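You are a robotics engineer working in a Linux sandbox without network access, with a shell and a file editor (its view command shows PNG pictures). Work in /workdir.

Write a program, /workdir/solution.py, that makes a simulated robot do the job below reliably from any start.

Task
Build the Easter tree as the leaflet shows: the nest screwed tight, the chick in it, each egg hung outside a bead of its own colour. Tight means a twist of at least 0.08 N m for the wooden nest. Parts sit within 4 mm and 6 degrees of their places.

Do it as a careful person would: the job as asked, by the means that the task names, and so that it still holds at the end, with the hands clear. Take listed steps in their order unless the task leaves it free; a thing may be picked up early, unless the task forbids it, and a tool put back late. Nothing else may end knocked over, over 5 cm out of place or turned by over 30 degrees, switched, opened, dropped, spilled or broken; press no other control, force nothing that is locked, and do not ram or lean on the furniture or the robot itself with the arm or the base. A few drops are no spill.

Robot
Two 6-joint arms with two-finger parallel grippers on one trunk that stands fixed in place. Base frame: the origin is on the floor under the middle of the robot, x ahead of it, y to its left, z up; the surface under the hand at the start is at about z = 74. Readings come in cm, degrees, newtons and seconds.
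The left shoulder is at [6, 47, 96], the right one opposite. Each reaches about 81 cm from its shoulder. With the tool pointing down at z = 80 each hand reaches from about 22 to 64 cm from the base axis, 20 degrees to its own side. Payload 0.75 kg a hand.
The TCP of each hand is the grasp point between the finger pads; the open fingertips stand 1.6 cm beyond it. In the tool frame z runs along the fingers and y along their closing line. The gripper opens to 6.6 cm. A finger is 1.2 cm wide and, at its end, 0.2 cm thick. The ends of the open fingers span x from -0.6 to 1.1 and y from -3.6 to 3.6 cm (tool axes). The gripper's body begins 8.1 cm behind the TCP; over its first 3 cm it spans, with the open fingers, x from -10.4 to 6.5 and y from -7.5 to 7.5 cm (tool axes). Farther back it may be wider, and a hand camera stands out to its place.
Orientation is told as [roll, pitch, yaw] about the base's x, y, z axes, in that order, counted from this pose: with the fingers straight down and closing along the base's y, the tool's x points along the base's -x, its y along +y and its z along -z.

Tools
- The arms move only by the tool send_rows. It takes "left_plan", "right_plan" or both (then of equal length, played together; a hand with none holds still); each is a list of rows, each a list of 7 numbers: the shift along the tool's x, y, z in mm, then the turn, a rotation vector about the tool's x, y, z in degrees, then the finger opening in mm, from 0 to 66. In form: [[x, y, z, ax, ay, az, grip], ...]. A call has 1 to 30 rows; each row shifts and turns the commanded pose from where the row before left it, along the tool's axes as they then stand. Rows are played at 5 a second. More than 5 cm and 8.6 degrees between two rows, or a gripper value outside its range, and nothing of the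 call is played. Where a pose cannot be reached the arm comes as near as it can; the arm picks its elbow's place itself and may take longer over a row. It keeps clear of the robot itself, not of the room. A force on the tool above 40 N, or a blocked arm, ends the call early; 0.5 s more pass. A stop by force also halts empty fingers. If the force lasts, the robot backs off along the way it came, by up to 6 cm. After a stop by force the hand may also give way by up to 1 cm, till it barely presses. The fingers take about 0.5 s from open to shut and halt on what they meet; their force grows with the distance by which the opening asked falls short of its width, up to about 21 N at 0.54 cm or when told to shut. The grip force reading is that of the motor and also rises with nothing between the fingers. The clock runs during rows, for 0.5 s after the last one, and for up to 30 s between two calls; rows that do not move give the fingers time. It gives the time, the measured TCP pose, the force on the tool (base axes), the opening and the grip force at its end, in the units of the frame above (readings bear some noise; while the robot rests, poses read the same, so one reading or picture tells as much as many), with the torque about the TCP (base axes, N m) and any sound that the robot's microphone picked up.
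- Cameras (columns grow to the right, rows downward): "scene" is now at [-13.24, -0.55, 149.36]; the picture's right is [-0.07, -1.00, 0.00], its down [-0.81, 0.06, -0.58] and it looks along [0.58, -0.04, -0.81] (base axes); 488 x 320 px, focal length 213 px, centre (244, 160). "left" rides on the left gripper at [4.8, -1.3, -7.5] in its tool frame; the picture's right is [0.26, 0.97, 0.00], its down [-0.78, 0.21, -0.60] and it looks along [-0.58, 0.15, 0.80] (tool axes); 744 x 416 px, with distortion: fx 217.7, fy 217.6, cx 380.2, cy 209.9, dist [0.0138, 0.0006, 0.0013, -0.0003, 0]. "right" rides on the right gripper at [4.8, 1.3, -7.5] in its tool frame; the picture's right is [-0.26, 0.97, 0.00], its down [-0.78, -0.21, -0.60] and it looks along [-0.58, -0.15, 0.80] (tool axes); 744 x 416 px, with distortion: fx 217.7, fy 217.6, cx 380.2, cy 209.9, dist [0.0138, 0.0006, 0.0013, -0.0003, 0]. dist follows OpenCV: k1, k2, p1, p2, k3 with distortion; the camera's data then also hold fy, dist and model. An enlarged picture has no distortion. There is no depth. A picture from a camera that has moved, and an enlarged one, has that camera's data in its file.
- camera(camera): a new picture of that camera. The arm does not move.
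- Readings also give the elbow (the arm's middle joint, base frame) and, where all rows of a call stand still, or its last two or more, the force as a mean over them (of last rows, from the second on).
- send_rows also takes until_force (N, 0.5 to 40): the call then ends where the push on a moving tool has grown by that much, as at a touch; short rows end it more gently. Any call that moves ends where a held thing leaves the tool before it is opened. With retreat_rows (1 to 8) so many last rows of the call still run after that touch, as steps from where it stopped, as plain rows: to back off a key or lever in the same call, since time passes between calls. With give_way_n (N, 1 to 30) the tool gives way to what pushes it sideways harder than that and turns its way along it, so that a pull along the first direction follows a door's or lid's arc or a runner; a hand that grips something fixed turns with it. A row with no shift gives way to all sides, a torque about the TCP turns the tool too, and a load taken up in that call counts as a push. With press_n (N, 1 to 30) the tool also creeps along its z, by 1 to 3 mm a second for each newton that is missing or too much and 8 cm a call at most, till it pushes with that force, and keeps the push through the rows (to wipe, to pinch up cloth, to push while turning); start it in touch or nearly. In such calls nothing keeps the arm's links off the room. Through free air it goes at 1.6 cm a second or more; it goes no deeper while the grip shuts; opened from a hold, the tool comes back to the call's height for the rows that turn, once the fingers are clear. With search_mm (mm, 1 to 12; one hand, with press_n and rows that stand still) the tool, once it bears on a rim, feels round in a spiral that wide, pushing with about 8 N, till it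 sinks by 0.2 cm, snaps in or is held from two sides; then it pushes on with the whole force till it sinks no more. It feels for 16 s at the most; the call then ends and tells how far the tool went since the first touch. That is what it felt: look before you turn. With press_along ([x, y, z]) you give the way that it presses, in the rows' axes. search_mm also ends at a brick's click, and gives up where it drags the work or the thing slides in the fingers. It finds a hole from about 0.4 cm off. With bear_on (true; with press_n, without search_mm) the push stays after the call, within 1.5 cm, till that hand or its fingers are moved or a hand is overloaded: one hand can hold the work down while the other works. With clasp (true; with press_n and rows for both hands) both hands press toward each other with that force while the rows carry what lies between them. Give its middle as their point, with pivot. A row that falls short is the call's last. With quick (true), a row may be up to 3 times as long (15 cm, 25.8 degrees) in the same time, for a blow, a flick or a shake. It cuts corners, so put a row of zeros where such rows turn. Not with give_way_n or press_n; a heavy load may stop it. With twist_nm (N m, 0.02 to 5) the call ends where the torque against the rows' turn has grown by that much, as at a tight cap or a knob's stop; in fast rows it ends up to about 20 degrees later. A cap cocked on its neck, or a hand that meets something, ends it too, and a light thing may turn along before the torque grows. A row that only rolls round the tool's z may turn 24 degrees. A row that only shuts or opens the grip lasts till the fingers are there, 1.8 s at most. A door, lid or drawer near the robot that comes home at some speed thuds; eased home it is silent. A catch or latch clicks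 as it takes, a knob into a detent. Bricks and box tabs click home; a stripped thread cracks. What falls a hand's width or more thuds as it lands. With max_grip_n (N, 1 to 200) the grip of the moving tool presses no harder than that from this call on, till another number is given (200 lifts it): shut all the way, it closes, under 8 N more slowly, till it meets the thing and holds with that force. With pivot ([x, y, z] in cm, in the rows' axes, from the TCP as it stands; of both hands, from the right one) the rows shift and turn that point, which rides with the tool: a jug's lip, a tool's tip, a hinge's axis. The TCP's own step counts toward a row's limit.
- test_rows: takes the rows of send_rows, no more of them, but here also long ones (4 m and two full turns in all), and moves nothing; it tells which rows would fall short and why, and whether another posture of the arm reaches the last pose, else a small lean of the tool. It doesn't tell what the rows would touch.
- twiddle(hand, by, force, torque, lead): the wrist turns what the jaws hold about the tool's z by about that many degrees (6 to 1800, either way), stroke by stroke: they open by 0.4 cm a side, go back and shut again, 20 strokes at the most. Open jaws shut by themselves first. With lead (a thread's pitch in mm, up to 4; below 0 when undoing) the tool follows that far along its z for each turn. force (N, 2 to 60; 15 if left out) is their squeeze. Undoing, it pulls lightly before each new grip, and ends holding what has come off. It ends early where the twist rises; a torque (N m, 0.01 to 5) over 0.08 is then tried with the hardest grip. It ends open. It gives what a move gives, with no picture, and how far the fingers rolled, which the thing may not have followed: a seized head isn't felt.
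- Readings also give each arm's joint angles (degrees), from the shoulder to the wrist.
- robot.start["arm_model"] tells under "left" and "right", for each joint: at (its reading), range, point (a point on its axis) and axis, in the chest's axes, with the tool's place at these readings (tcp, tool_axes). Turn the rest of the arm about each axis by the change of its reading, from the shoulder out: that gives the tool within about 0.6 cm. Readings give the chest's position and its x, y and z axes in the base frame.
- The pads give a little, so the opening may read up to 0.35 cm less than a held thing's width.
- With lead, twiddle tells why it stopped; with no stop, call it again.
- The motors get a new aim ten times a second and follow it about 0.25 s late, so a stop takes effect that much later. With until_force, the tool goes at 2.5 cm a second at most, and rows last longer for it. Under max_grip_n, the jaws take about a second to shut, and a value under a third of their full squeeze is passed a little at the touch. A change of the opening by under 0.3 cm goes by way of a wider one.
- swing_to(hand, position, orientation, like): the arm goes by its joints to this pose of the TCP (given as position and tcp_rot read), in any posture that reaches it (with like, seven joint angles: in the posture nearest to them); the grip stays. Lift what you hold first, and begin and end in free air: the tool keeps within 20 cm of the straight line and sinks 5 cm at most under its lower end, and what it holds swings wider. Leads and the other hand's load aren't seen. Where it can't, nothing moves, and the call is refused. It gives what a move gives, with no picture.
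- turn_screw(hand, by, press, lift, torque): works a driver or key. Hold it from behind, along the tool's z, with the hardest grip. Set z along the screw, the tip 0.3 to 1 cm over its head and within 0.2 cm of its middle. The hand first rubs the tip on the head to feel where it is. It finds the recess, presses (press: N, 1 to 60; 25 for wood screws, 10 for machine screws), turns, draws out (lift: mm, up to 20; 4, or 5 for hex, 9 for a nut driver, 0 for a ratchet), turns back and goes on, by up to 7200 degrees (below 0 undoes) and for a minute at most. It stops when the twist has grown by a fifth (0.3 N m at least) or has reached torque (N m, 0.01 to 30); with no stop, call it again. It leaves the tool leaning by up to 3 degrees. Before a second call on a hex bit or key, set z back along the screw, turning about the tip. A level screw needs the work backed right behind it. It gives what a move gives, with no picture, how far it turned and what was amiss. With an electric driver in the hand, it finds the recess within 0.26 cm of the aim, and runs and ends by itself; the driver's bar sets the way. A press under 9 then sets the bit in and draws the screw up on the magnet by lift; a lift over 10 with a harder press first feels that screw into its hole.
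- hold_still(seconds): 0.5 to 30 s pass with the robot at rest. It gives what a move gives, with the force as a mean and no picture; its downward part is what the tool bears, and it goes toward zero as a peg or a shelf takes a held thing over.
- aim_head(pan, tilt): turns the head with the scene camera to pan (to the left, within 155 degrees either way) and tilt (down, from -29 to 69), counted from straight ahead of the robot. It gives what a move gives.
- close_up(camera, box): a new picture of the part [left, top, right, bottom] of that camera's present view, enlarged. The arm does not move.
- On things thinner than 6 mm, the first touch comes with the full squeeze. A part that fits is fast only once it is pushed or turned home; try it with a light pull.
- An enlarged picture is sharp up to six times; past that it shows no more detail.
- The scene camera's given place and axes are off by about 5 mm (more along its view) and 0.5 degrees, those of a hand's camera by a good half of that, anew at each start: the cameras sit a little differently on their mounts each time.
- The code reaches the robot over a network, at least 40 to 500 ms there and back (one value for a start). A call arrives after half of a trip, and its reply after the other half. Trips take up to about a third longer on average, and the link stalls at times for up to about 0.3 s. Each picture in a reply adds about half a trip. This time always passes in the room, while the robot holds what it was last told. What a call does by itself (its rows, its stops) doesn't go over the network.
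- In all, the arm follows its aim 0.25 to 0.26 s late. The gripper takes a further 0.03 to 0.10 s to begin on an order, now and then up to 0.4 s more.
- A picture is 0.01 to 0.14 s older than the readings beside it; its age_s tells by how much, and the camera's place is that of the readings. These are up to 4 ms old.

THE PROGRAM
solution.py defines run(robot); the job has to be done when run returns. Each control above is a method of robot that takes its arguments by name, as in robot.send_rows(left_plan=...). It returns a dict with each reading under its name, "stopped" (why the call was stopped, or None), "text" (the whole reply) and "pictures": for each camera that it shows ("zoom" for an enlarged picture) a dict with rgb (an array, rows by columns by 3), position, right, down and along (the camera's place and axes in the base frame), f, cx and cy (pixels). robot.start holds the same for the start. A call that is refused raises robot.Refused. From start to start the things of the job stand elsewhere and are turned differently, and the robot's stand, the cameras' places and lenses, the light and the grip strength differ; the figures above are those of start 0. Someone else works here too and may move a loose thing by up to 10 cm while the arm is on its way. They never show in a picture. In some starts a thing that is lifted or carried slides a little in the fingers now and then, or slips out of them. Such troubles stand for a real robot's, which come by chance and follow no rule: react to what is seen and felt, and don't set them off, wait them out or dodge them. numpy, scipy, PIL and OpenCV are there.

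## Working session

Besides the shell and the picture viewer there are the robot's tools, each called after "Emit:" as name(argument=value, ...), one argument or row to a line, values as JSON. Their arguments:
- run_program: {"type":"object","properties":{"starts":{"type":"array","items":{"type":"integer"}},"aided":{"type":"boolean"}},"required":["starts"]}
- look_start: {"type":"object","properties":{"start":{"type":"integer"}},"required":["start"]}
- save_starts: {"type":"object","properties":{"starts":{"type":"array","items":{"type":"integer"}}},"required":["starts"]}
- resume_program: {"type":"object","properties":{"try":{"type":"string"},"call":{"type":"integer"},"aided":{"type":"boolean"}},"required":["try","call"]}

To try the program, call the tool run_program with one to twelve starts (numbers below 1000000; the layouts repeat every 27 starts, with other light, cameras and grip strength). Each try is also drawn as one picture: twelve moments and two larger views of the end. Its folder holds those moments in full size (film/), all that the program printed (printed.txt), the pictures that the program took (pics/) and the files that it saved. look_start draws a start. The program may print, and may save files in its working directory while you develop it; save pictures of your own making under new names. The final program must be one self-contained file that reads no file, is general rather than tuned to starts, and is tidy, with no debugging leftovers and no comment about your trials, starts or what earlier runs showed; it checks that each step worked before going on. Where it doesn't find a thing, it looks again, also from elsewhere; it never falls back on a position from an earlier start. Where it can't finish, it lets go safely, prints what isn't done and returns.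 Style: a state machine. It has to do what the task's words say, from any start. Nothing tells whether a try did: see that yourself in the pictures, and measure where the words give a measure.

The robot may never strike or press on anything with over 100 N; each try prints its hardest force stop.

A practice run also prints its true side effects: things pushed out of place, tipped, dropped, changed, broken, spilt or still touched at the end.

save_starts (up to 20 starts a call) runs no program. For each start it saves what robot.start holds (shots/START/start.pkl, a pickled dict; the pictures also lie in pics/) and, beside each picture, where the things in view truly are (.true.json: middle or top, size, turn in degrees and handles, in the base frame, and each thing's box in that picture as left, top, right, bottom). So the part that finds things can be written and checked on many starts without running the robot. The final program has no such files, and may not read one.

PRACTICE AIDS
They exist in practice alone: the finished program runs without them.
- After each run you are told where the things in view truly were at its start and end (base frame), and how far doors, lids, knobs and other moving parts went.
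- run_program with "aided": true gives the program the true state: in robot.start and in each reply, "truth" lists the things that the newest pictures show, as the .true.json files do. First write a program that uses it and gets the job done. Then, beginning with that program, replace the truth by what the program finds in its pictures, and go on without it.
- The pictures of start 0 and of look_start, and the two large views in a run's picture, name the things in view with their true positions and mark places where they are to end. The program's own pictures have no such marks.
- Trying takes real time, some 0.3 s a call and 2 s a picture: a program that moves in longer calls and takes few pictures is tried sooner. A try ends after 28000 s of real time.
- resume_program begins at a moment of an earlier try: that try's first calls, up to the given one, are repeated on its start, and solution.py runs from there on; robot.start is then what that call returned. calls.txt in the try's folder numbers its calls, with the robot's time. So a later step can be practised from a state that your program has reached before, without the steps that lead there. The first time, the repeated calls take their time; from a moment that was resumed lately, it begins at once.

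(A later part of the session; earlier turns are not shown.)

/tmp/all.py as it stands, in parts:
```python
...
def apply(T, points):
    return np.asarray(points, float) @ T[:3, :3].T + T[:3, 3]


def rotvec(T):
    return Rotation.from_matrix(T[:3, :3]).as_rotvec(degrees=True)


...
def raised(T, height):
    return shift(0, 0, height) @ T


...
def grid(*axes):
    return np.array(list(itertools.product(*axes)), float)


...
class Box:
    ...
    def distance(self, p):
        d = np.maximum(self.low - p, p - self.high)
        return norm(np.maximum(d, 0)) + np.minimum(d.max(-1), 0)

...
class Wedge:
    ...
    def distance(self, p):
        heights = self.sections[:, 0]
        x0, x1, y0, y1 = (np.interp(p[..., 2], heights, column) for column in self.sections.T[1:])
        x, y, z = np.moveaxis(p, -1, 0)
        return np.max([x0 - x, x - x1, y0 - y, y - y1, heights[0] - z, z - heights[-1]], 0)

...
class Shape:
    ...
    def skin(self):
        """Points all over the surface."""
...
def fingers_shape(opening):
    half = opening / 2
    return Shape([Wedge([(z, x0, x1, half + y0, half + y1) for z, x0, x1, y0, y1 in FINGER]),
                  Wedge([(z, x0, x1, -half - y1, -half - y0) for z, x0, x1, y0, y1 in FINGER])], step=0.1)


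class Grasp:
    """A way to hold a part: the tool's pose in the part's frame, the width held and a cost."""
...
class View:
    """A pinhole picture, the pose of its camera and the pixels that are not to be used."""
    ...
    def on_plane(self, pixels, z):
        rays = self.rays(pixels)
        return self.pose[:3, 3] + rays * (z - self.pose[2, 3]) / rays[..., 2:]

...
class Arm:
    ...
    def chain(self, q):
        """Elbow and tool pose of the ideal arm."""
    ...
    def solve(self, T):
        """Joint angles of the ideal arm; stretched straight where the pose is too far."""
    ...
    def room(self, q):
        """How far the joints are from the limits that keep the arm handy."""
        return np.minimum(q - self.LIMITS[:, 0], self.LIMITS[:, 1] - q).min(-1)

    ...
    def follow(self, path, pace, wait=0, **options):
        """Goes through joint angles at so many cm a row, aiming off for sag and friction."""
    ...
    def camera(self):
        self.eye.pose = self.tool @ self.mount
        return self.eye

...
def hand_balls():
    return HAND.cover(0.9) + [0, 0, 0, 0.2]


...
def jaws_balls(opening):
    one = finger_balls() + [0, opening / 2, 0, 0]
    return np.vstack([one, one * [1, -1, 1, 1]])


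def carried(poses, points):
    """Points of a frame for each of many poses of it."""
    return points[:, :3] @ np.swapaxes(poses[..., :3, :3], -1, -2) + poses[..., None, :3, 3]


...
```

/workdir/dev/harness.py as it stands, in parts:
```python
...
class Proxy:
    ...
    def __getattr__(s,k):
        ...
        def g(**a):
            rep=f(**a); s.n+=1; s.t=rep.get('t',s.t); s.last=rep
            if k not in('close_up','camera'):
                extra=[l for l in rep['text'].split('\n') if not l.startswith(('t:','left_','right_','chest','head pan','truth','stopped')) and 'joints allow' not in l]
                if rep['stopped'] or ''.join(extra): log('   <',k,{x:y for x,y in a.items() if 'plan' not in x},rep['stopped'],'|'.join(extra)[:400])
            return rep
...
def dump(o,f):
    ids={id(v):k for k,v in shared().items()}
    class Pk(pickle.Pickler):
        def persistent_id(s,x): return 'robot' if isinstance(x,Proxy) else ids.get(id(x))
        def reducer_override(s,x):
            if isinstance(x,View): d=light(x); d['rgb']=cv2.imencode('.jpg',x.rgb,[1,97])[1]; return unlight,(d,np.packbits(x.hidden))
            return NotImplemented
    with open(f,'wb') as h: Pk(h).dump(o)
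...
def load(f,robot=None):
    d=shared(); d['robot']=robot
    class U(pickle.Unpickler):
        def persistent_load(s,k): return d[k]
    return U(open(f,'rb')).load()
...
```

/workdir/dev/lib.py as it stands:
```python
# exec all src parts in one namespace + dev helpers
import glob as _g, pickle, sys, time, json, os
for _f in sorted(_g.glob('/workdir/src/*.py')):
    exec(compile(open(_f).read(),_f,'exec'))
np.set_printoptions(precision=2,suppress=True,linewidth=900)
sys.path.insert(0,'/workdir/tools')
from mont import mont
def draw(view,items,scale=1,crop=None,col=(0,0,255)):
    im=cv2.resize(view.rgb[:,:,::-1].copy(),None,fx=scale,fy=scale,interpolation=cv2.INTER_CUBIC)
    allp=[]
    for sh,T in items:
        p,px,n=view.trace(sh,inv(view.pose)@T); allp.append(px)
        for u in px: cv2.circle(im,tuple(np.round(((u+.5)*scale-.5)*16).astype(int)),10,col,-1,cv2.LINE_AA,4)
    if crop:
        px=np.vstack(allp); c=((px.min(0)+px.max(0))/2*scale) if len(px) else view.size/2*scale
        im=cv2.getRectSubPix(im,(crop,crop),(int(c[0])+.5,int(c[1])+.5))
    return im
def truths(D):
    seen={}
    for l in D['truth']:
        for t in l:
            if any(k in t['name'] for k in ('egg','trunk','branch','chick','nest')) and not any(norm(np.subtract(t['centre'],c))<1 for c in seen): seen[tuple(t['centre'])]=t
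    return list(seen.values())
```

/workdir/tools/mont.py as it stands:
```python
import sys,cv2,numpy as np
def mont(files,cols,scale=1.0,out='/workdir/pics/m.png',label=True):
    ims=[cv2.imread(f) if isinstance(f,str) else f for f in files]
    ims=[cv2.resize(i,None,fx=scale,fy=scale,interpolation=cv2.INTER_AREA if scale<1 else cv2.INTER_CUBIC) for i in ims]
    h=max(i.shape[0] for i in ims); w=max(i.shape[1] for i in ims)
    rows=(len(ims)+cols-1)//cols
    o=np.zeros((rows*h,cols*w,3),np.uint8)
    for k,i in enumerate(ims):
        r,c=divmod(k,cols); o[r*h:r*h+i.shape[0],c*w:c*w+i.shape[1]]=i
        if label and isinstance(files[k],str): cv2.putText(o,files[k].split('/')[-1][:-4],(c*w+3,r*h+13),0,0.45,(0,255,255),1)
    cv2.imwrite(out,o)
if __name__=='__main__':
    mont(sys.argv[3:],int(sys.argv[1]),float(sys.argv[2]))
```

```bash
cd /workdir; tools/sm 027 14; grep -n "APPROACH" runs/027_start1/log.txt | cut -d: -f2- | cut -c1-150
```

```text
027_start1 ['1165 END built 13'] t=1820 cpu=304 appr 36 down 4 att 14 search 1 room 0
      627 !! the fingers missed the pink egg
      649 !! the fingers missed the pink egg
      671 !! the fingers missed the pink egg
      693 !! the fingers missed the pink egg
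      734 !! no free way for the right arm
      819    < {'max_grip_n': 200} stopped in row 1 (right hand): the force on the tool passed its limit at 41 N (the readings are from 
      820    < {} None stops so far: 1, the hardest at 41 N
      821    < {'max_grip_n': 200} None stops so far: 1, the hardest at 41 N
      822    < {} None stops so far: 1, the hardest at 41 N
      822 !! the fingers missed the blue egg
      823    < {} None stops so far: 1, the hardest at 41 N
      832    < {} None stops so far: 1, the hardest at 41 N
      835    < {} None stops so far: 1, the hardest at 41 N
      837    < {} None stops so far: 1, the hardest at 41 N
      1165 !! Not done: blue egg, yellow egg, yellow egg, purple egg, purple egg
63 APPROACH t=111 cpu=32 right base at [ 46. -17.] t0 w1.4 p0 tool h0 t0 -> slide [ 45. -18.] t0 tool h0 t0
88 APPROACH t=148 cpu=35 right long trunk piece at [43.  9.] t0 w3.2 p-45 tool h27 t45 -> seat [ 45. -18.] t0 tool h119 t45
130 APPROACH t=206 cpu=37 right longest branch at [28. -2.] t0 w3.2 p-15 tool h89 t14 -> seat [ 45. -18.] t0 tool h164 t14
166 APPROACH t=250 cpu=41 right short trunk piece at [44. -2.] t0 w1.4 p-45 tool h-2 t45 -> seat [ 45. -18.] t0 tool h73 t45
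199 APPROACH t=295 cpu=44 right long branch at [ 28. -32.] t0 w3.2 p-15 tool h-89 t14 -> seat [ 45. -18.] t0 tool h72 t14
252 APPROACH t=362 cpu=47 right short trunk piece at [49. 10.] t0 w3.2 p-45 tool h37 t45 -> seat [ 45. -18.] t0 tool h104 t45
293 APPROACH t=411 cpu=51 right short branch at [34. -2.] t0 w3.2 p-15 tool h59 t15 -> seat [ 45. -18.] t0 tool h134 t14
329 APPROACH t=457 cpu=55 right studded trunk piece at [34. 18.] t0 w3.2 p-45 tool h93 t44 -> seat [ 45. -18.] t0 tool h74 t45
362 APPROACH t=498 cpu=59 right shortest branch at [ 34. -32.] t0 w3.2 p-15 tool h-59 t14 -> seat [ 45. -18.] t0 tool h106 t14
394 APPROACH t=544 cpu=64 left nest at [35. 12.] t0 w4.2 p-45 tool h-105 t45 -> set_down [34. -4.] t0 tool h-105 t45
422 APPROACH t=581 cpu=67 right nest at [35. -5.] t0 w4.2 p0 tool h165 t0 -> screw [ 45. -18.] t0 tool h-69 t0
551 APPROACH t=875 cpu=82 left chick at [56. 18.] t1 w2.1 p-15 tool h-34 t14 -> set_down [38.  0.] t0 tool h-60 t14
581 APPROACH t=918 cpu=85 right chick at [38.  0.] t0 w2.1 p-15 tool h59 t14 -> nestle [ 45. -18.] t0 tool h46 t15
584 APPROACH t=930 cpu=87 right chick at [38. -0.] t0 w2.1 p-15 tool h59 t14 -> nestle [ 45. -18.] t0 tool h46 t15
614 APPROACH t=964 cpu=91 right pink egg at [ 32. -15.] t0 w3.0 p45 tool h-15 t44 -> hang [ 33. -14.] t11 tool h-38 t33
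636 APPROACH t=989 cpu=94 right pink egg at [ 32. -15.] t0 w3.0 p45 tool h-31 t45 -> hang [ 33. -14.] t11 tool h-56 t35
658 APPROACH t=1018 cpu=97 right pink egg at [ 32. -15.] t0 w3.0 p45 tool h-16 t45 -> hang [ 33. -14.] t11 tool h-38 t33
680 APPROACH t=1048 cpu=100 right pink egg at [ 32. -15.] t0 w3.0 p-45 tool h-1 t45 -> hang [ 33. -15.] t23 tool h-46 t37
702 APPROACH t=1074 cpu=103 right pink egg at [ 32. -15.] t0 w3.0 p-45 tool h-15 t44 -> hang [ 33. -15.] t23 tool h-59 t43
734 APPROACH t=1122 cpu=110 right pink egg at [ 66. -46.] t0 w3.0 p30 tool h22 t30 -> hang [ 58. -22.] t11 tool h80 t25
743 APPROACH t=1136 cpu=121 right pink egg at [ 66. -46.] t0 w3.0 p30 tool h22 t30 -> hang [ 58. -22.] t12 tool h79 t25
746 APPROACH t=1147 cpu=122 right pink egg at [ 66. -46.] t0 w3.0 p30 tool h12 t29 -> hang [ 58. -22.] t12 tool h79 t25
777 APPROACH t=1184 cpu=127 right blue egg at [ 31. -48.] t0 w3.0 p30 tool h-141 t29 -> hang [ 41. -28.] t23 tool h118 t26
808 APPROACH t=1226 cpu=134 right blue egg at [ 48. -45.] t0 w3.0 p-45 tool h113 t45 -> hang [50. -8.] t23 tool h-31 t59
831 APPROACH t=1261 cpu=147 right blue egg at [ 49. -42.] t98 w3.0 p-75 tool h-110 t25 -> set_down [ 33. -27.] t98 tool h-50 t25
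848 APPROACH t=1294 cpu=162 right blue egg at [ 49. -42.] t97 w3.0 p75 tool h-108 t24 -> set_down [ 33. -27.] t97 tool h-48 t24
866 APPROACH t=1327 cpu=177 right blue egg at [ 49. -42.] t97 w3.0 p-90 tool h-133 t11 -> set_down [ 33. -27.] t97 tool h-73 t11
884 APPROACH t=1363 cpu=191 right blue egg at [ 49. -42.] t97 w3.0 p75 tool h-109 t24 -> set_down [ 33. -27.] t97 tool h-49 t24
901 APPROACH t=1394 cpu=204 right blue egg at [ 49. -42.] t97 w3.0 p-75 tool h-106 t24 -> set_down [ 33. -27.] t97 tool h-46 t24
918 APPROACH t=1426 cpu=216 right blue egg at [ 49. -42.] t98 w3.0 p75 tool h-111 t25 -> set_down [ 33. -27.] t98 tool h-51 t25
939 APPROACH t=1462 cpu=227 right blue egg at [ 48. -42.] t97 w3.0 p105 tool h111 t7 -> set_down [ 35. -38.] t97 tool h141 t7
942 APPROACH t=1479 cpu=237 right blue egg at [ 48. -42.] t98 w3.0 p75 tool h-69 t25 -> set_down [ 33. -27.] t98 tool h-9 t25
958 APPROACH t=1503 cpu=249 right blue egg at [ 48. -42.] t97 w3.0 p120 tool h63 t24 -> set_down [ 35. -38.] t97 tool h93 t24
974 APPROACH t=1531 cpu=262 right blue egg at [ 49. -42.] t98 w3.0 p75 tool h-98 t23 -> set_down [ 33. -27.] t98 tool h-38 t23
1004 APPROACH t=1579 cpu=275 right blue egg at [ 32. -26.] t98 w3.0 p45 tool h-43 t55 -> set_down [ 32. -26.] t0 tool h89 t45
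1007 APPROACH t=1598 cpu=284 right blue egg at [ 32. -26.] t97 w3.0 p45 tool h-23 t52 -> set_down [ 28. -22.] t0 tool h14 t45
```

```bash
cd /workdir && sed -i "s/'joints allow' not in l\]/'joints allow' not in l and 'stops so far' not in l]/" dev/harness.py; awk '$1>=614 && $1<=630 || $1>=702 && $1<=748|| $1>=808 && $1<=848' runs/027_start1/log.txt | grep -v "None stops so far" | cut -c1-210; ls runs/027_start1/ov | grep jpg | awk -F_ '$1>=614 && $1<=630 || $1>=808 && $1<=848' | tr '\n' ' '; sed -n '622,628p' runs/027_start1/calls.txt | cut -c1-300
```

```text
614    fit gauge sup 0.68 n 1216 [0.6 0.6 0.7 0.7 0.7 0.6 0.8 0.5 0.  0.  0.8 0.6 0.7 0.7] [ 0.01 -0.01  0.02  0.01  0.06  0.02  0.13  0.01  0.07  0.37  1.19  0.22  0.01 -0.02 -0.16  0.23 -0.28  0.    0.    0.2
614    inspect 0.58 [ 0.09 -0.01  0.03 -2.38  1.13 -0.43]
614 CHOOSE t=964 cpu=89 
614 APPROACH t=964 cpu=91 right pink egg at [ 32. -15.] t0 w3.0 p45 tool h-15 t44 -> hang [ 33. -14.] t11 tool h-38 t33
615    < send_rows {} None right hand out of reach, approached as far as the arm can: row 18 (row 18: the arm would meet the robot's body; short by 0.4 cm and 2.0 degrees)
616    fit orient sup 0.71 n 465 [0.7 0.  0.7] [ 0.01 -0.11 -0.03 -0.04 -0.19  0.15]
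617    fit locate pink egg sup 0.77 [ 0.   -0.02  0.01  0.05 -0.17 -1.65]
617 TAKE t=972 cpu=91 
618    < send_rows {} None right hand out of reach, approached as far as the arm can: row 1 (row 1: the arm would meet the robot's body; short by 0.7 cm and 2.0 degrees)
619    fit locate pink egg sup 0.78 [-0.   -0.02 -0.   -0.06 -0.05  0.03]
620    < send_rows {} None right hand out of reach, approached as far as the arm can: row 1 (row 1: the arm would meet the robot's body; short by 0.6 cm and 1.0 degrees)
621    < send_rows {} None right hand out of reach, approached as far as the arm can: row 1 (row 1: the arm would meet the robot's body; short by 0.6 cm and 1.0 degrees)
622    < send_rows {} None right hand out of reach, approached as far as the arm can: row 1 (row 1: the arm would meet the robot's body; short by 0.7 cm and 1.0 degrees)
623    < send_rows {} None right hand out of reach, approached as far as the arm can: row 1 (row 1: the arm would meet the robot's body; short by 0.7 cm and 1.0 degrees)
627 !! Setback: the fingers missed the pink egg
627 RECOVER t=984 cpu=91 
627 SURVEY t=984 cpu=91 
702 CHOOSE t=1074 cpu=102 
702 APPROACH t=1074 cpu=103 right pink egg at [ 32. -15.] t0 w3.0 p-45 tool h-15 t44 -> hang [ 33. -15.] t23 tool h-59 t43
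704    fit orient sup 0.71 n 456 [0.8 0.7 0.6] [ 0.03  0.   -0.05 -0.03 -0.06  0.04]
705    fit locate pink egg sup 0.66 [ 0.04 -0.03 -0.01  0.11  0.15 -0.43]
705 TAKE t=1084 cpu=103 
707    fit locate pink egg sup 0.62 [-0.    0.04  0.02  0.04 -0.05 -0.27]
711 CARRY t=1094 cpu=103 
712    fit weigh_up sup 0.64 n 158  [ 0.04  0.01 -0.   -1.82  1.26 -1.83]
714    fit weigh_up sup 0.69 n 158  [-0.    0.01 -0.    0.18 -0.35  0.29]
714 HANG t=1097 cpu=103 
716    fit gauge sup 0.48 n 729 [0.7 0.6 0.2 0.4 0.  0.  0.  0.  0.5 0.2 0.  0.7 0.  0. ] [-0.01 -0.02 -0.03  0.06  0.07 -0.05 -0.    0.    0.    0.25 -0.01  0.19 -0.02  0.01  0.02  0.15  0.03  0.   -0.01  0.08
720    fit gauge sup 0.47 n 724 [0.7 0.6 0.2 0.4 0.  0.  0.  0.  0.4 0.3 0.  0.7 0.  0. ] [ 0.02  0.03  0.04  0.02  0.13  0.04 -0.   -0.    0.    0.06  0.01  0.08 -0.01 -0.02 -0.05  0.03 -0.07  0.   -0.01 -0.03
720    way [-0.02  0.14  0.1 ] [0.13 0.19 0.1 ]
726    fit gauge sup 0.47 n 707 [0.7 0.6 0.2 0.4 0.  0.  0.  0.  0.  0.  0.1 0.6 0.  0. ] [ 0.01 -0.01 -0.    0.08 -0.02 -0.   -0.    0.    0.   -0.03  0.08  0.01  0.01  0.    0.    0.02  0.05  0.   -0.    0.02
726    way [ 0.08 -0.05 -0.02] [ 0.11 -0.06 -0.12]
729    fit gauge sup 0.45 n 717 [0.7 0.5 0.3 0.4 0.  0.  0.  0.  0.  0.  0.9 0.6 0.  0. ] [ 0.01 -0.02  0.   -0.    0.05 -0.02 -0.   -0.    0.01  0.03 -0.    0.08  0.02  0.01 -0.    0.05  0.08  0.01 -0.    0.06
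729    hung [-0.1   0.04 -0.47 -0.07 -0.02  0.24]
732 INSPECT t=1122 cpu=109 
734    fit gauge sup 0.65 n 521 [0.7 0.6 0.6 0.  0.  0.  0.  0.  0.  0.  0.9 0.7 0.  0. ] [-0.06  0.05  0.04 -0.16 -0.07  0.01  0.13  0.01 -0.05 -1.29  0.27 -1.41  0.04 -0.02 -0.02 -0.08 -0.14  0.01  0.01  0.27
734    inspect 0.66 [-0.21  0.19  0.05  0.57  0.84  1.41]
734 CHOOSE t=1122 cpu=109 
734 APPROACH t=1122 cpu=110 right pink egg at [ 66. -46.] t0 w3.0 p30 tool h22 t30 -> hang [ 58. -22.] t11 tool h80 t25
734 !! Setback: no free way for the right arm
734 RECOVER t=1122 cpu=118 
734 SURVEY t=1122 cpu=118 
743 CHOOSE t=1136 cpu=120 
743 APPROACH t=1136 cpu=121 right pink egg at [ 66. -46.] t0 w3.0 p30 tool h22 t30 -> hang [ 58. -22.] t12 tool h79 t25
745    fit orient sup 0.50 n 638 [0.8 0.5 0.4] [ 0.11  0.06  0.01 -0.06  0.06 -0.14]
746    fit locate pink egg sup 0.71 [ -0.03  -0.1   -0.05  -0.02   0.03 -10.01]
746 CHOOSE t=1147 cpu=121 
746 APPROACH t=1147 cpu=122 right pink egg at [ 66. -46.] t0 w3.0 p30 tool h12 t29 -> hang [ 58. -22.] t12 tool h79 t25
748    fit orient sup 0.48 n 579 [0.6 0.5 0.4] [ 0.02  0.03 -0.02 -0.07 -0.01 -0.09]
808    fit gauge sup 0.70 n 1491 [0.6 0.9 0.8 0.7 0.  0.  0.6 0.7 0.7 0.8 0.7 0.7] [-0.04 -0.01  0.   -0.09 -0.15 -0.04  0.14  0.03  0.05 -0.34  0.44 -0.4  -0.    0.   -0.02  0.05 -0.03  0.    0.01  0.02 -0.   
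808    inspect 0.59 [ 0.1   0.13 -0.01  0.2  -0.71  0.19]
808 CHOOSE t=1226 cpu=129 
808 APPROACH t=1226 cpu=134 right blue egg at [ 48. -45.] t0 w3.0 p-45 tool h113 t45 -> hang [50. -8.] t23 tool h-31 t59
811    fit orient sup 0.79 n 566 [0.9 0.8 0.7] [ 0.08  0.03  0.03  0.05  0.12 -0.06]
812    fit locate blue egg sup 0.64 [ 0.09 -0.09 -0.1  -1.63 -0.49 -3.08]
812 TAKE t=1241 cpu=135 
814    fit locate blue egg sup 0.62 [ 0.03 -0.03  0.07 -0.03  0.04  0.22]
819    < send_rows {'max_grip_n': 200} stopped in row 1 (right hand): the force on the tool passed its limit at 41 N (the readings are from after the stop); the commanded pose is now the measured one stops so f
822 !! Setback: the fingers missed the blue egg
822 RECOVER t=1256 cpu=135 
822 SURVEY t=1256 cpu=135 
831    fit has_gone blue egg sup 0.09 [-0.57  0.13 -0.   -0.    0.    0.1 ]
831    find blue egg [ 49. -42.] t98 m17
831 CHOOSE t=1261 cpu=137 
831 APPROACH t=1261 cpu=147 right blue egg at [ 49. -42.] t98 w3.0 p-75 tool h-110 t25 -> set_down [ 33. -27.] t98 tool h-50 t25
833    fit orient sup 0.65 n 590 [0.5 0.9 0.6] [ 0.21  0.07 -0.01 -0.09  0.09  0.26]
834    fit locate blue egg sup 0.69 [ 0.22  0.05  0.06 -0.11  1.28  0.62]
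834 TAKE t=1281 cpu=148 
836    fit locate blue egg sup 0.66 [ 0.03  0.03 -0.03  0.41 -1.59  0.31]
839    < send_rows {} stopped in row 3 (right hand): the force on the tool passed its limit at 40 N (the readings are from after the stop); the commanded pose is now the measured one stops so far: 2, the hardes
839 !! Setback: the right arm was stopped: stopped in row 3 (right hand): the force on the tool passed its limit at 40 N (the readings are from after the stop); the commanded pose is now the measured one
839 RECOVER t=1289 cpu=148 
839 SURVEY t=1289 cpu=148 
848 CHOOSE t=1294 cpu=150 
848 APPROACH t=1294 cpu=162 right blue egg at [ 49. -42.] t97 w3.0 p75 tool h-108 t24 -> set_down [ 33. -27.] t97 tool h-48 t24
0614_gauge.jpg 0616_orient.jpg 0617_locate.jpg 0619_locate.jpg 0808_gauge.jpg 0811_orient.jpg 0812_locate.jpg 0814_locate.jpg 0831_find.jpg 0833_orient.jpg 0834_locate.jpg 0836_locate.jpg 622 977.0 s send_rows
623 978.0 s send_rows
624 979.2 s send_rows
625 980.2 s send_rows
626 981.4 s send_rows
627 983.5 s send_rows
628 989.3 s send_rows
```

```bash
cd /workdir/runs/027_start1 && python3 ../../tools/mont.py 2 1.0 ov/0812_locate.jpg ov/0814_locate.jpg ov/0834_locate.jpg ov/0836_locate.jpg; grep -v "None stops so far" log.txt | awk '$1>=1004' | cut -c1-200 | head -50; ls
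```

```text
1004    fit has_gone blue egg sup 0.75 [ 0.24  0.46 -0.04 -5.37  3.66  3.73]
1004 CHOOSE t=1579 cpu=265 
1004 APPROACH t=1579 cpu=275 right blue egg at [ 32. -26.] t98 w3.0 p45 tool h-43 t55 -> set_down [ 32. -26.] t0 tool h89 t45
1005    < send_rows {} None right hand out of reach, approached as far as the arm can: row 13 (row 13: the arm would meet the robot's body; short by 1.5 cm and 3.0 degrees)|stops so far: 10, the harde
1006    fit orient sup 0.69 n 510 [0.9 0.7 0.6] [-0.02 -0.02 -0.03  0.18  0.07  0.17]
1007    fit locate blue egg sup 0.69 [  0.23   0.42  -0.07 -22.85  11.99   0.84]
1007 CHOOSE t=1598 cpu=275 
1007 APPROACH t=1598 cpu=284 right blue egg at [ 32. -26.] t97 w3.0 p45 tool h-23 t52 -> set_down [ 28. -22.] t0 tool h14 t45
1008    < send_rows {} None right hand out of reach, approached as far as the arm can: row 2 (row 2: the arm would meet the robot's body; short by 0.7 cm and 5.0 degrees)|stops so far: 10, the hardest
1009    fit orient sup 0.71 n 531 [0.8 0.7 0.7] [-0.06 -0.07 -0.02 -0.03  0.08  0.16]
1010    fit locate blue egg sup 0.71 [-0.01  0.   -0.01  0.02  0.1  -0.05]
1010 TAKE t=1609 cpu=284 
1011    < send_rows {} None right hand out of reach, approached as far as the arm can: row 1 (row 1: the arm would meet the robot's body; short by 0.6 cm and 3.0 degrees)|stops so far: 10, the hardest
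1012    fit locate blue egg sup 0.72 [ 0.01  0.01  0.    0.04 -0.21  0.15]
1014    < send_rows {} None right hand out of reach, approached as far as the arm can: row 2 (row 2: the arm would meet the robot's body; short by 0.4 cm and 1.0 degrees)|stops so far: 10, the hardest
1018 CARRY t=1621 cpu=284 
1019    fit weigh_up sup 0.74 n 147  [-0.17 -0.01 -0.02 -0.66 -0.25  0.95]
1020    < send_rows {} None right hand out of reach, approached as far as the arm can: row 15 (row 15: the arm would meet the robot's body; short by 0.2 cm and 7.0 degrees)|stops so far: 10, the harde
1022    fit weigh_up sup 0.70 n 145  [ 0.03 -0.   -0.06 -0.15  0.23  0.32]
1023    < send_rows {} None right hand out of reach, approached as far as the arm can: row 1 (row 1: the arm would meet the robot's body; short by 0.1 cm and 3.0 degrees)|stops so far: 10, the hardest
1024    fit weigh_up sup 0.72 n 145  [ 0.   -0.   -0.    0.02 -0.01  0.06]
1025    < send_rows {} None right hand out of reach, approached as far as the arm can: row 1 (row 1: the arm would meet the robot's body; short by 0.1 cm and 3.0 degrees)|stops so far: 10, the hardest
1026    fit weigh_up sup 0.72 n 145  [-0.    0.   -0.    0.02 -0.01 -0.02]
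1027    < send_rows {} None right hand out of reach, approached as far as the arm can: row 1 (row 1: the arm would meet the robot's body; short by 0.1 cm and 3.0 degrees)|stops so far: 10, the hardest
1027 !! Setback: the blue egg does not keep still in the fingers
1027 RECOVER t=1631 cpu=285 
1028    fit weigh_up sup 0.71 n 145  [ 0.    0.   -0.   -0.01  0.03  0.01]
1029    < send_rows {} None right hand out of reach, approached as far as the arm can: row 3 (row 3: the arm would meet the robot's body; short by 0.3 cm and 6.0 degrees)|stops so far: 10, the hardest
1029 SET_DOWN t=1633 cpu=285 
1030    fit orient sup 0.63 n 454 [0.7 0.5 0.6] [-0.04 -0.13 -0.04  0.11 -0.13  0.01]
1031    < send_rows {} None right hand out of reach, approached as far as the arm can: row 1 (row 1: the arm would meet the robot's body; short by 0.2 cm and 3.0 degrees)|stops so far: 10, the hardest
1032    fit weigh_up sup 0.75 n 145  [-0.    0.   -0.01 -0.08 -0.03 -0.04]
1037    < send_rows {} None heard: thud, thud|stops so far: 10, the hardest at 50 N
1037 SURVEY t=1654 cpu=285 
1046    fit has_gone blue egg sup 0.01 [ 0.04 -0.16  0.    0.   -0.   -0.4 ]
1046    find blue egg NONE
1046 CHOOSE t=1659 cpu=287 
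1046 SEARCH t=1659 cpu=287 
1049    fit orient sup 0.60 n 749 [0.7 0.9 0.3] [-0.1   0.08 -0.04  0.13 -0.09  0.05]
1051    find blue egg NONE
1054    fit orient sup 0.59 n 657 [0.7 0.6 0.5] [-0.06 -0.06  0.05  0.25 -0.01  0.01]
1056    find blue egg NONE
1059    fit orient sup 0.75 n 780 [0.7 0.8 0.7] [ 0.04 -0.02 -0.06  0.22 -0.01  0.04]
1061    find blue egg NONE
1064    fit orient sup 0.72 n 824 [0.8 0.6 0.7] [-0.06 -0.11 -0.    0.25 -0.09 -0.02]
1066    find blue egg NONE
1069    fit orient sup 0.62 n 617 [0.7 0.5 0.7] [-0.14  0.09 -0.13 -0.13 -0.23 -0.07]
1071    find blue egg NONE
1074    fit orient sup 0.77 n 861 [0.8 0.8 0.8] [ 0.09 -0.01 -0.17  0.04  0.26 -0.1 ]
1076    find blue egg NONE
calls.txt
ck
film
film.png
log.txt
ov
pics
printed.txt
solution.py
```

View /workdir/pics/m.png

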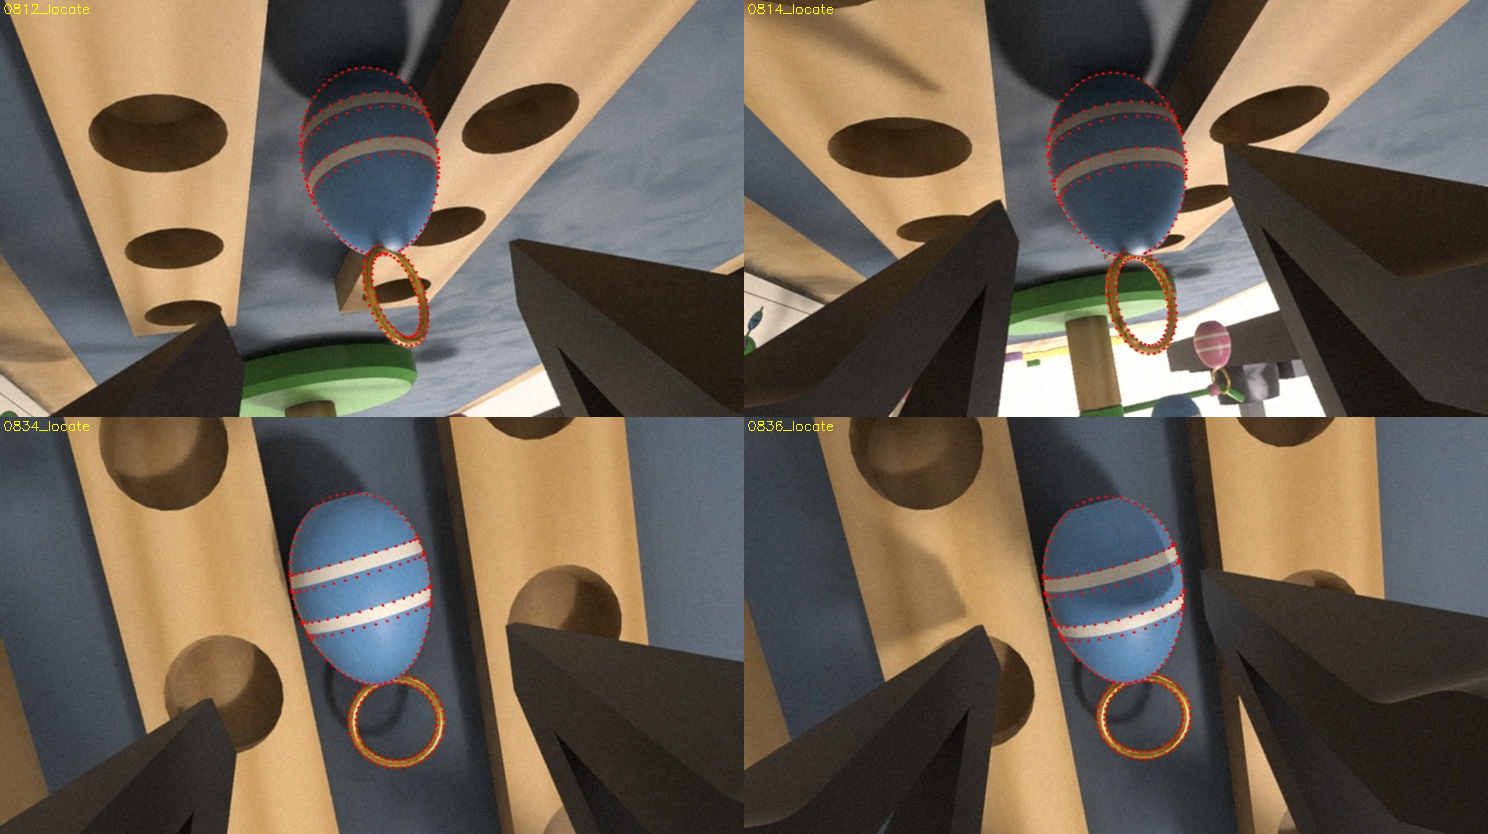

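```bash
cd /workdir/runs/027_start1 && ls film; python3 -c "
import cv2
im=cv2.imread('film.png'); print(im.shape)
cv2.imwrite('/workdir/pics/m.png',cv2.resize(im,None,fx=.8,fy=.8,interpolation=cv2.INTER_AREA))"
```

```text
00_0s.png
01_67s.png
02_123s.png
03_179s.png
04_278s.png
05_428s.png
06_660s.png
07_868s.png
08_1074s.png
09_1261s.png
10_1558s.png
11_1824s.png
(1000, 1280, 3)
```

View /workdir/pics/m.png

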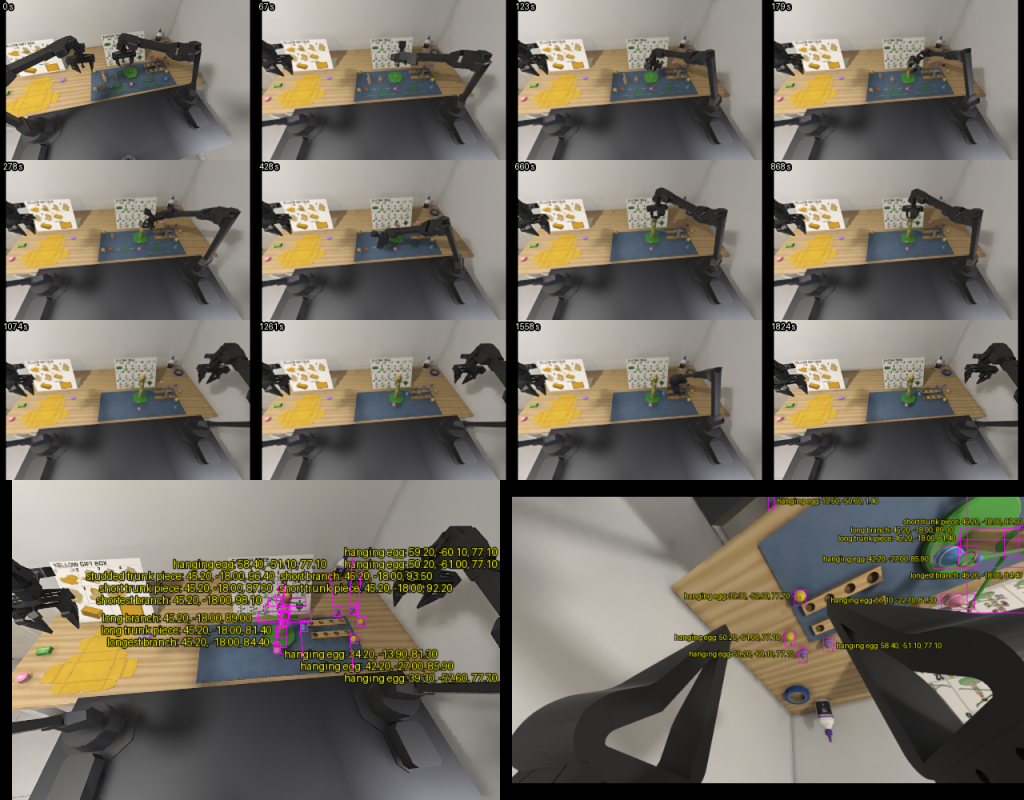

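```bash
cd /workdir && cat > solution.py <<'E'
import os; os.environ['OMP_NUM_THREADS']='1'
import sys; sys.path.insert(0,'/workdir/dev')
from lib import *
def run(robot):
    arms=[Arm(robot,s) for s in('right','left')]
    for a in arms: a.follow([a.rest],4)
    robot.aim_head(pan=0,tilt=65); pickle.dump(robot.camera(camera='scene')['pictures']['scene'],open('pic.pkl','wb'))
    arm=arms[0]; rng=np.random.default_rng(0); out=[]
    while len(out)<330:
        low=len(out)<230
        if low:
            T=Grasp((rng.uniform(14,36),rng.uniform(-70,10),rng.uniform(75,82)),0,rng.uniform(0,360),rng.uniform(-80,80),0).tool
            q=arm.solve(T)
            w=apply(T,(0,0,-20))
            if arm.room(q)<0 or not 10<min(w[0],T[0,3])<28: continue
            up=arm.solve(raised(T,14))
            if arm.room(up)<-8: continue
            path=[arm.aim,up,q]
        else:
            q=rng.uniform(*arm.LIMITS.T); q[0]=rng.uniform(-30,70); T=arm.chain(q)[1]
            if T[2,3]<80 or T[0,3]<28: continue
            path=[arm.aim,q]
        qs=np.vstack([np.linspace(a,b,12)[:-1] for a,b in zip(path,path[1:])]+[q]); Ts=arm.chain(qs)[1]
        rows=[[float(x) for x in (*10*S[:3,3],*rotvec(S),42)] for S in (inv(a)@b for a,b in zip(Ts,Ts[1:]))]
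        try: r=robot.test_rows(right_plan=rows)['text']
        except robot.Refused as e: r='REF '+str(e)
        out.append((q,T,r))
    pickle.dump(out,open('probe.pkl','wb'))
E
```

```text
(no output)
```

Emit:
run_program(
  starts=[1],
  aided=true,
)

```text
start 1: the program ran to its end; ended at 105 s after 334 calls; force stops 0; side effects: none; picture: runs/028_start1/film.png
truly, at the start (base frame, cm): long trunk piece middle [42.4, 8.5, 79.2], turned -19.0 degrees; longest branch middle [27.7, -2.0, 75.7], turned -90.0 degrees; hanging egg middle [32.1, -14.6, 77.7], turned -92.0 degrees; short trunk piece middle [48.5, 9.6, 77.7], turned -177.0 degrees; long branch middle [27.7, -32.0, 75.7], turned -90.0 degrees; hanging egg middle [47.6, -45.4, 77.7], turned 140.0 degrees; hanging egg middle [30.7, -47.7, 77.7], turned -53.0 degrees; short trunk piece middle [43.5, -1.8, 77.7], turned -5.0 degrees; short branch middle [34.0, -2.0, 75.7], turned -90.0 degrees; hanging egg middle [50.2, -61.0, 77.1], turned 9.0 degrees; hanging egg middle [39.4, -52.4, 77.7], turned 167.0 degrees; studded trunk piece middle [33.4, 17.7, 77.3], turned -88.0 degrees; shortest branch middle [34.0, -32.0, 75.7], turned -90.0 degrees; hanging egg middle [59.2, -60.1, 77.1], turned 8.0 degrees; hanging egg middle [58.4, -51.1, 77.1], turned -130.0 degrees; wooden chick middle [55.5, 18.1, 76.8], turned 166.0 degrees
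truly, at the end (base frame, cm): long trunk piece middle [42.4, 8.5, 79.2], turned -19.0 degrees; longest branch middle [27.7, -2.0, 75.7], turned -90.0 degrees; hanging egg middle [32.1, -14.6, 77.7], turned -92.0 degrees; hanging egg middle [65.6, -45.9, 77.1], turned -18.0 degrees; short trunk piece middle [48.5, 9.6, 77.7], turned -177.0 degrees; long branch middle [27.7, -32.0, 75.7], turned -90.0 degrees; hanging egg middle [47.6, -45.4, 77.7], turned 140.0 degrees; hanging egg middle [30.7, -47.7, 77.7], turned -53.0 degrees; short trunk piece middle [43.5, -1.8, 77.7], turned -5.0 degrees; short branch middle [34.0, -2.0, 75.7], turned -90.0 degrees; hanging egg middle [50.2, -61.0, 77.1], turned 9.0 degrees; hanging egg middle [39.4, -52.4, 77.7], turned 167.0 degrees; studded trunk piece middle [33.4, 17.7, 77.3], turned -88.0 degrees; shortest branch middle [34.0, -32.0, 75.7], turned -90.0 degrees; hanging egg middle [59.2, -60.1, 77.1], turned 8.0 degrees; hanging egg middle [58.4, -51.1, 77.1], turned -130.0 degrees
```

```bash
cd /workdir && cat > dev/t_body.py <<'E'
import sys; sys.path.insert(0,'/workdir/dev')
from lib import *
import re,collections
out=pickle.load(open('/workdir/runs/028_start1/probe.pkl','rb'))
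for sl in (out[:230],out[230:]): print(collections.Counter(tuple(sorted(set(re.findall(r'row \d+: ([^;]*)',r)))) for q,T,r in sl))
print([r for q,T,r in out if 'body' in r][0][:700]); print([r for q,T,r in out if 'short' not in r][0][:300])
for q,T,r in out[230:]:
    if 'short by' in r: print(q,T[:3,3],r[:200])
cv2.imwrite('/workdir/pics/m.png',cv2.resize(pickle.load(open('/workdir/runs/028_start1/pic.pkl','rb'))['rgb'][:,:,::-1],None,fx=2,fy=2))
E
python3 dev/t_body.py | head -30
```

```text
Counter({(): 118, ("the arm would meet the robot's body",): 112})
Counter({(): 100})
right hand would fall short: row 17, 18, 19, 20, 21, 22 (row 17: the arm would meet the robot's body; short by 0.4 cm and 0.0 degrees; no clear posture reaches the last pose from here)
every row is in reach
```

```bash
cd /workdir && cat > dev/t_body.py <<'E'
import sys; sys.path.insert(0,'/workdir/dev')
from lib import *
out=pickle.load(open('/workdir/runs/028_start1/probe.pkl','rb'))[:230]
bad=np.array(['body' in r for q,T,r in out]); Ts=np.array([T for q,T,r in out]); qs=np.array([q for q,T,r in out])
class R: start=pickle.load(open('/workdir/shots/1/start.pkl','rb'))
arm=Arm(R,'right')
P=carried(Ts,np.vstack([HAND.skin,fingers_shape(4.2).skin[::10]])); el=arm.chain(qs)[0]; wr=Ts[:,:3,3]-20*Ts[:,:3,2]
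F=np.linspace(wr,el,9).transpose(1,0,2)
res=[]
for x in np.arange(12,26,.5):
  for z in np.arange(78,94,.5):
    B=Box((-60,-70,0),(x,70,z)); dh=B.distance(P).min(1); df=B.distance(F).min(1)
    for r in (2,3,4,5,6):
      d=np.minimum(dh,df-r)
      for m in (0,1,2,3,4): res.append((int(((d<m)!=bad).sum()),x,z,r,m,d[bad].max().round(1),d[~bad].min().round(1)))
res.sort(); print(*[tuple(map(float,r)) for r in res[:10]],sep='\n')
res.sort(key=lambda r:r[5]-r[6]); print(*[tuple(map(float,r)) for r in res[:25:5]],sep='\n')
E
python3 dev/t_body.py
```

```text
(23.0, 14.0, 81.0, 2.0, 4.0, 6.1, -2.0)
(23.0, 14.0, 81.0, 3.0, 4.0, 6.1, -2.0)
(23.0, 14.0, 81.0, 4.0, 4.0, 6.1, -2.0)
(23.0, 14.0, 81.0, 5.0, 4.0, 6.1, -2.0)
(23.0, 14.0, 81.0, 6.0, 4.0, 6.1, -2.0)
(24.0, 14.0, 81.5, 2.0, 4.0, 5.9, -2.0)
(24.0, 14.0, 81.5, 3.0, 4.0, 5.9, -2.0)
(24.0, 14.0, 81.5, 4.0, 4.0, 5.9, -2.0)
(24.0, 14.0, 81.5, 5.0, 4.0, 5.9, -2.0)
(24.0, 14.5, 81.0, 2.0, 4.0, 5.6, -2.5)
(118.0, 25.0, 91.0, 2.0, 0.0, -4.9, -7.5)
(118.0, 25.0, 91.0, 3.0, 0.0, -4.9, -7.5)
(118.0, 25.0, 91.0, 4.0, 0.0, -4.9, -7.5)
(118.0, 25.0, 91.0, 5.0, 0.0, -4.9, -7.5)
(118.0, 25.5, 91.5, 2.0, 0.0, -5.4, -8.0)
```

View /workdir/pics/m.png

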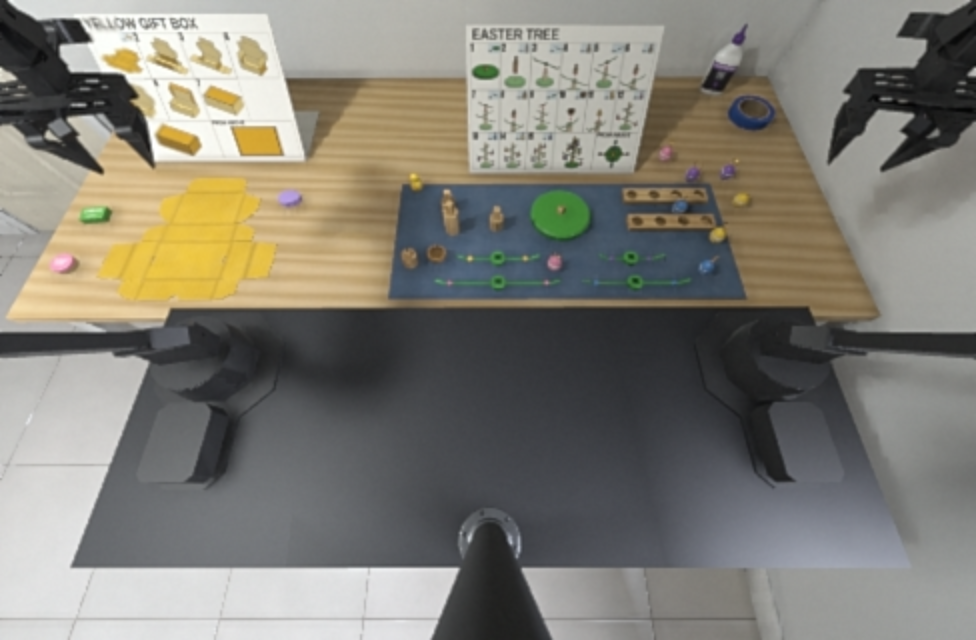

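```bash
cd /workdir && cat > dev/t_body.py <<'E'
import sys; sys.path.insert(0,'/workdir/dev')
from lib import *
import re
out=pickle.load(open('/workdir/runs/028_start1/probe.pkl','rb'))[:230]
v=View(pickle.load(open('/workdir/runs/028_start1/pic.pkl','rb')))
for z in(81,83.3): print(v.on_plane(np.array([(170,309),(809,308),(75,566),(906,567)])/2,z)[:,:2].ravel())
bad=np.array(['body' in r for q,T,r in out]); Ts=np.array([T for q,T,r in out]); qs=np.array([q for q,T,r in out])
last=np.array(['22 (' in r for q,T,r in out]); print(bad.sum(),last.sum())
for x,z in((15,83.3),(16,83.3),(17,82),(18,83.3)):
  B=Box((-60,-57,0),(x,57,z))
  pts=np.array([(a,0,b) for a in(0,) for b in(0,-3,-6,-9,-12,-16,-20)]+[(5,0,-8),(-8,0,-12),(0,6,-9),(0,-6,-9)],float)
  D=B.distance(carried(Ts,pts)); r=D[~bad].min(0); m=(D-r).min(1)
  print(x,z,r,np.sort(m[last])[-12:])
for k in np.flatnonzero(last&(m>0)): print(Ts[k,:3,3],apply(Ts[k],(0,0,-20)),qs[k].round(),out[k][2][29:60],m[k].round(1))
E
python3 dev/t_body.py
```

```text
[ 18.84  62.23  19.19 -63.2  -23.89  61.35 -23.9  -62.34]
[ 17.7   60.09  18.03 -61.04 -23.57  59.25 -23.58 -60.2 ]
112 112
15 83.3 [6.23 6.9  7.82 8.51 7.88 8.54 8.49 5.17 6.57 4.95 4.98] [-0.51 -0.24 -0.22 -0.19 -0.1   0.01  0.04  0.14  0.26  0.39  0.47  1.05]
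16 83.3 [5.29 5.9  6.87 7.53 7.03 8.02 7.6  4.17 5.77 3.95 3.98] [-0.45 -0.25 -0.24 -0.22 -0.17  0.15  0.2   0.44  0.48  0.9   1.05  1.1 ]
17 82 [4.29 4.93 6.53 6.97 7.11 7.98 6.97 3.17 4.77 2.95 2.98] [-0.1   0.09  0.1   0.2   0.27  0.37  0.43  0.61  0.85  0.91  1.15  1.9 ]
18 83.3 [3.29 3.9  5.02 5.58 5.48 6.44 5.64 2.17 3.77 1.95 1.98] [-0.17 -0.12  0.09  0.13  0.2   0.41  0.48  0.53  1.05  1.06  1.12  2.95]
[ 21.49 -35.37  81.94] [ 26.25 -46.9   97.57] [   0.    5.  152.   48.   51. -153.] row 22 (row 22: the arm would m 0.2
[ 21.41 -37.43  80.84] [ 28.04 -21.19  90.45] [ 50.  33. 122. -16.  85.  -8.] row 20, 21, 22 (row 20: the arm 0.1
[ 22.22 -51.    74.76] [ 26.25 -70.18  78.78] [-49.  54. 120.  29.  83.   3.] row 16, 17, 18, 19, 20, 21, 22  0.4
[ 24.44 -25.93  78.24] [ 21.15 -16.89  95.77] [ 63.  24. 124. -25.  56. 152.] row 20, 21, 22 (row 20: the arm 0.1
[ 22.94 -40.81  81.51] [ 18.98 -37.82 100.88] [ 35. -10. 159. -29.  30. -83.] row 22 (row 22: the arm would m 0.5
[ 22.15 -49.23  81.56] [ 23.12 -56.11 100.32] [-28.  -3. 153.  23.  45.  35.] row 21, 22 (row 21: the arm wou 0.5
[ 13.93 -65.07  79.72] [ 10.03 -63.6   99.28] [-76.  -4. 158.  28.  21.  98.] row 21, 22 (row 21: the arm wou 2.9
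[ 24.19 -24.18  78.88] [ 23.21 -20.64  98.54] [ 57.  16. 128. -12.  43. -39.] row 22 (row 22: the arm would m 1.1
[ 22.54 -39.93  80.46] [ 25.24 -36.46  99.97] [ 29.   1. 148.  -7.  42. 163.] row 22 (row 22: the arm would m 1.1
[ 15.58 -64.28  76.76] [ 16.13 -62.87  96.71] [ -57.    6.  155.  -12.   16. -114.] row 21, 22 (row 21: the arm wou 1.1
```

```bash
cd /workdir && cat >> dev/t_body.py <<'E'
print('---')
B=Box((-24,-60.5,0),(18,60.5,83.3))
keep=Ts[:,0,3]>22
hb=hand_balls(); jb=jaws_balls(4.2)
dh=(B.distance(carried(Ts,hb))-hb[:,3]).min(1); dj=(B.distance(carried(Ts,jb))-jb[:,3]).min(1)
da=B.distance(carried(Ts,grid([0],[0],(-9,-12,-16,-20)))).min(1)
for mh in(0,.5,1,1.5,2,2.5):
  print(mh,[(int((bad&keep&~p).sum()),int((~bad&keep&p).sum())) for ma in(5.5,6,6.5,7,7.5,8) for p in [(np.minimum(dh,dj)<mh)|(da<ma)]])
print((~bad&keep).sum(),len(hb),len(jb))
E
python3 dev/t_body.py | sed -n '/---/,$p'; python3 - <<'E'
import json,glob,numpy as np
xs=[]
for s in range(27):
    for f in glob.glob(f'/workdir/shots/{s}/pics/*.true.json'):
        d=json.load(open(f)); d=d if isinstance(d,list) else d.get('things',d)
        for t in d:
            c=t.get('centre') or t.get('middle')
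            if c and any(k in t['name'] for k in('egg','trunk','branch','chick','nest')): xs.append((c[0],s,t['name'],c[1]))
print(sorted(set(xs))[:12])
E
```

```text
---
0 [(3, 9), (3, 10), (3, 10), (3, 11), (2, 12), (1, 16)]
0.5 [(0, 12), (0, 13), (0, 13), (0, 13), (0, 14), (0, 18)]
1 [(0, 22), (0, 23), (0, 23), (0, 23), (0, 23), (0, 24)]
1.5 [(0, 30), (0, 30), (0, 30), (0, 30), (0, 30), (0, 31)]
2 [(0, 33), (0, 33), (0, 33), (0, 33), (0, 33), (0, 34)]
2.5 [(0, 40), (0, 40), (0, 40), (0, 40), (0, 40), (0, 40)]
101 57 84
[(26.7, 11, 'long branch', -38.7), (27.3, 8, 'hanging egg', -37.7), (27.3, 23, 'longest branch', 0.6), (27.7, 0, 'long branch', -27.0), (27.7, 0, 'longest branch', 3.0), (27.7, 1, 'long branch', -32.0), (27.7, 1, 'longest branch', -2.0), (27.7, 2, 'longest branch', 3.0), (27.7, 3, 'long branch', -37.0), (27.7, 3, 'longest branch', -7.0), (27.7, 4, 'long branch', -37.0), (27.7, 4, 'longest branch', -7.0)]
```

```bash
cd /workdir && cat tools/ed.py && python3 - <<'E'
import json,glob,numpy as np,pickle,sys
sys.path.insert(0,'dev')
from lib import truths
for s in (10,19,24,26,6):
    D=pickle.load(open(f'data/survey{s}.pkl','rb'))
    print(s,[(t['centre'],t['size']) for t in truths(D) if 'egg' in t['name'] and t['centre'][2] not in(77.7,77.1)])
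E
```

```text
def sub(f,a,b):
    f='/workdir/src/'+f if '/' not in f else f
    import glob; f=glob.glob(f+'*')[0]
    s=open(f).read(); assert s.count(a)==1,(f,s.count(a),a[:80]); open(f,'w').write(s.replace(a,b))
def between(f,a,b,new):
    f='/workdir/src/'+f if '/' not in f else f
    import glob; f=glob.glob(f+'*')[0]
    s=open(f).read(); assert s.count(a)==1,(f,s.count(a),a[:80]); i=s.index(a); j=s.index(b,i+1) if b else len(s); open(f,'w').write(s[:i]+new+s[j:])
10 [([41.4, -57.6, 75.3], [3.0, 3.0, 6.2]), ([44.0, -40.8, 77.8], [3.0, 3.0, 6.2]), ([48.2, -57.1, 75.3], [3.0, 3.0, 6.2])]
19 [([52.0, -25.0, 77.8], [3.0, 3.0, 6.2]), ([47.6, -52.2, 75.3], [3.0, 3.0, 6.2])]
24 [([52.0, -46.2, 77.8], [3.0, 3.0, 6.2]), ([54.1, -56.9, 75.3], [3.0, 3.0, 6.2])]
26 [([57.0, -35.4, 77.8], [3.0, 3.0, 6.2]), ([67.8, -38.1, 75.3], [3.0, 3.0, 6.2]), ([48.2, -57.5, 75.3], [3.0, 3.0, 6.2])]
6 [([56.5, -35.6, 77.3], [3.0, 3.0, 6.2])]
```

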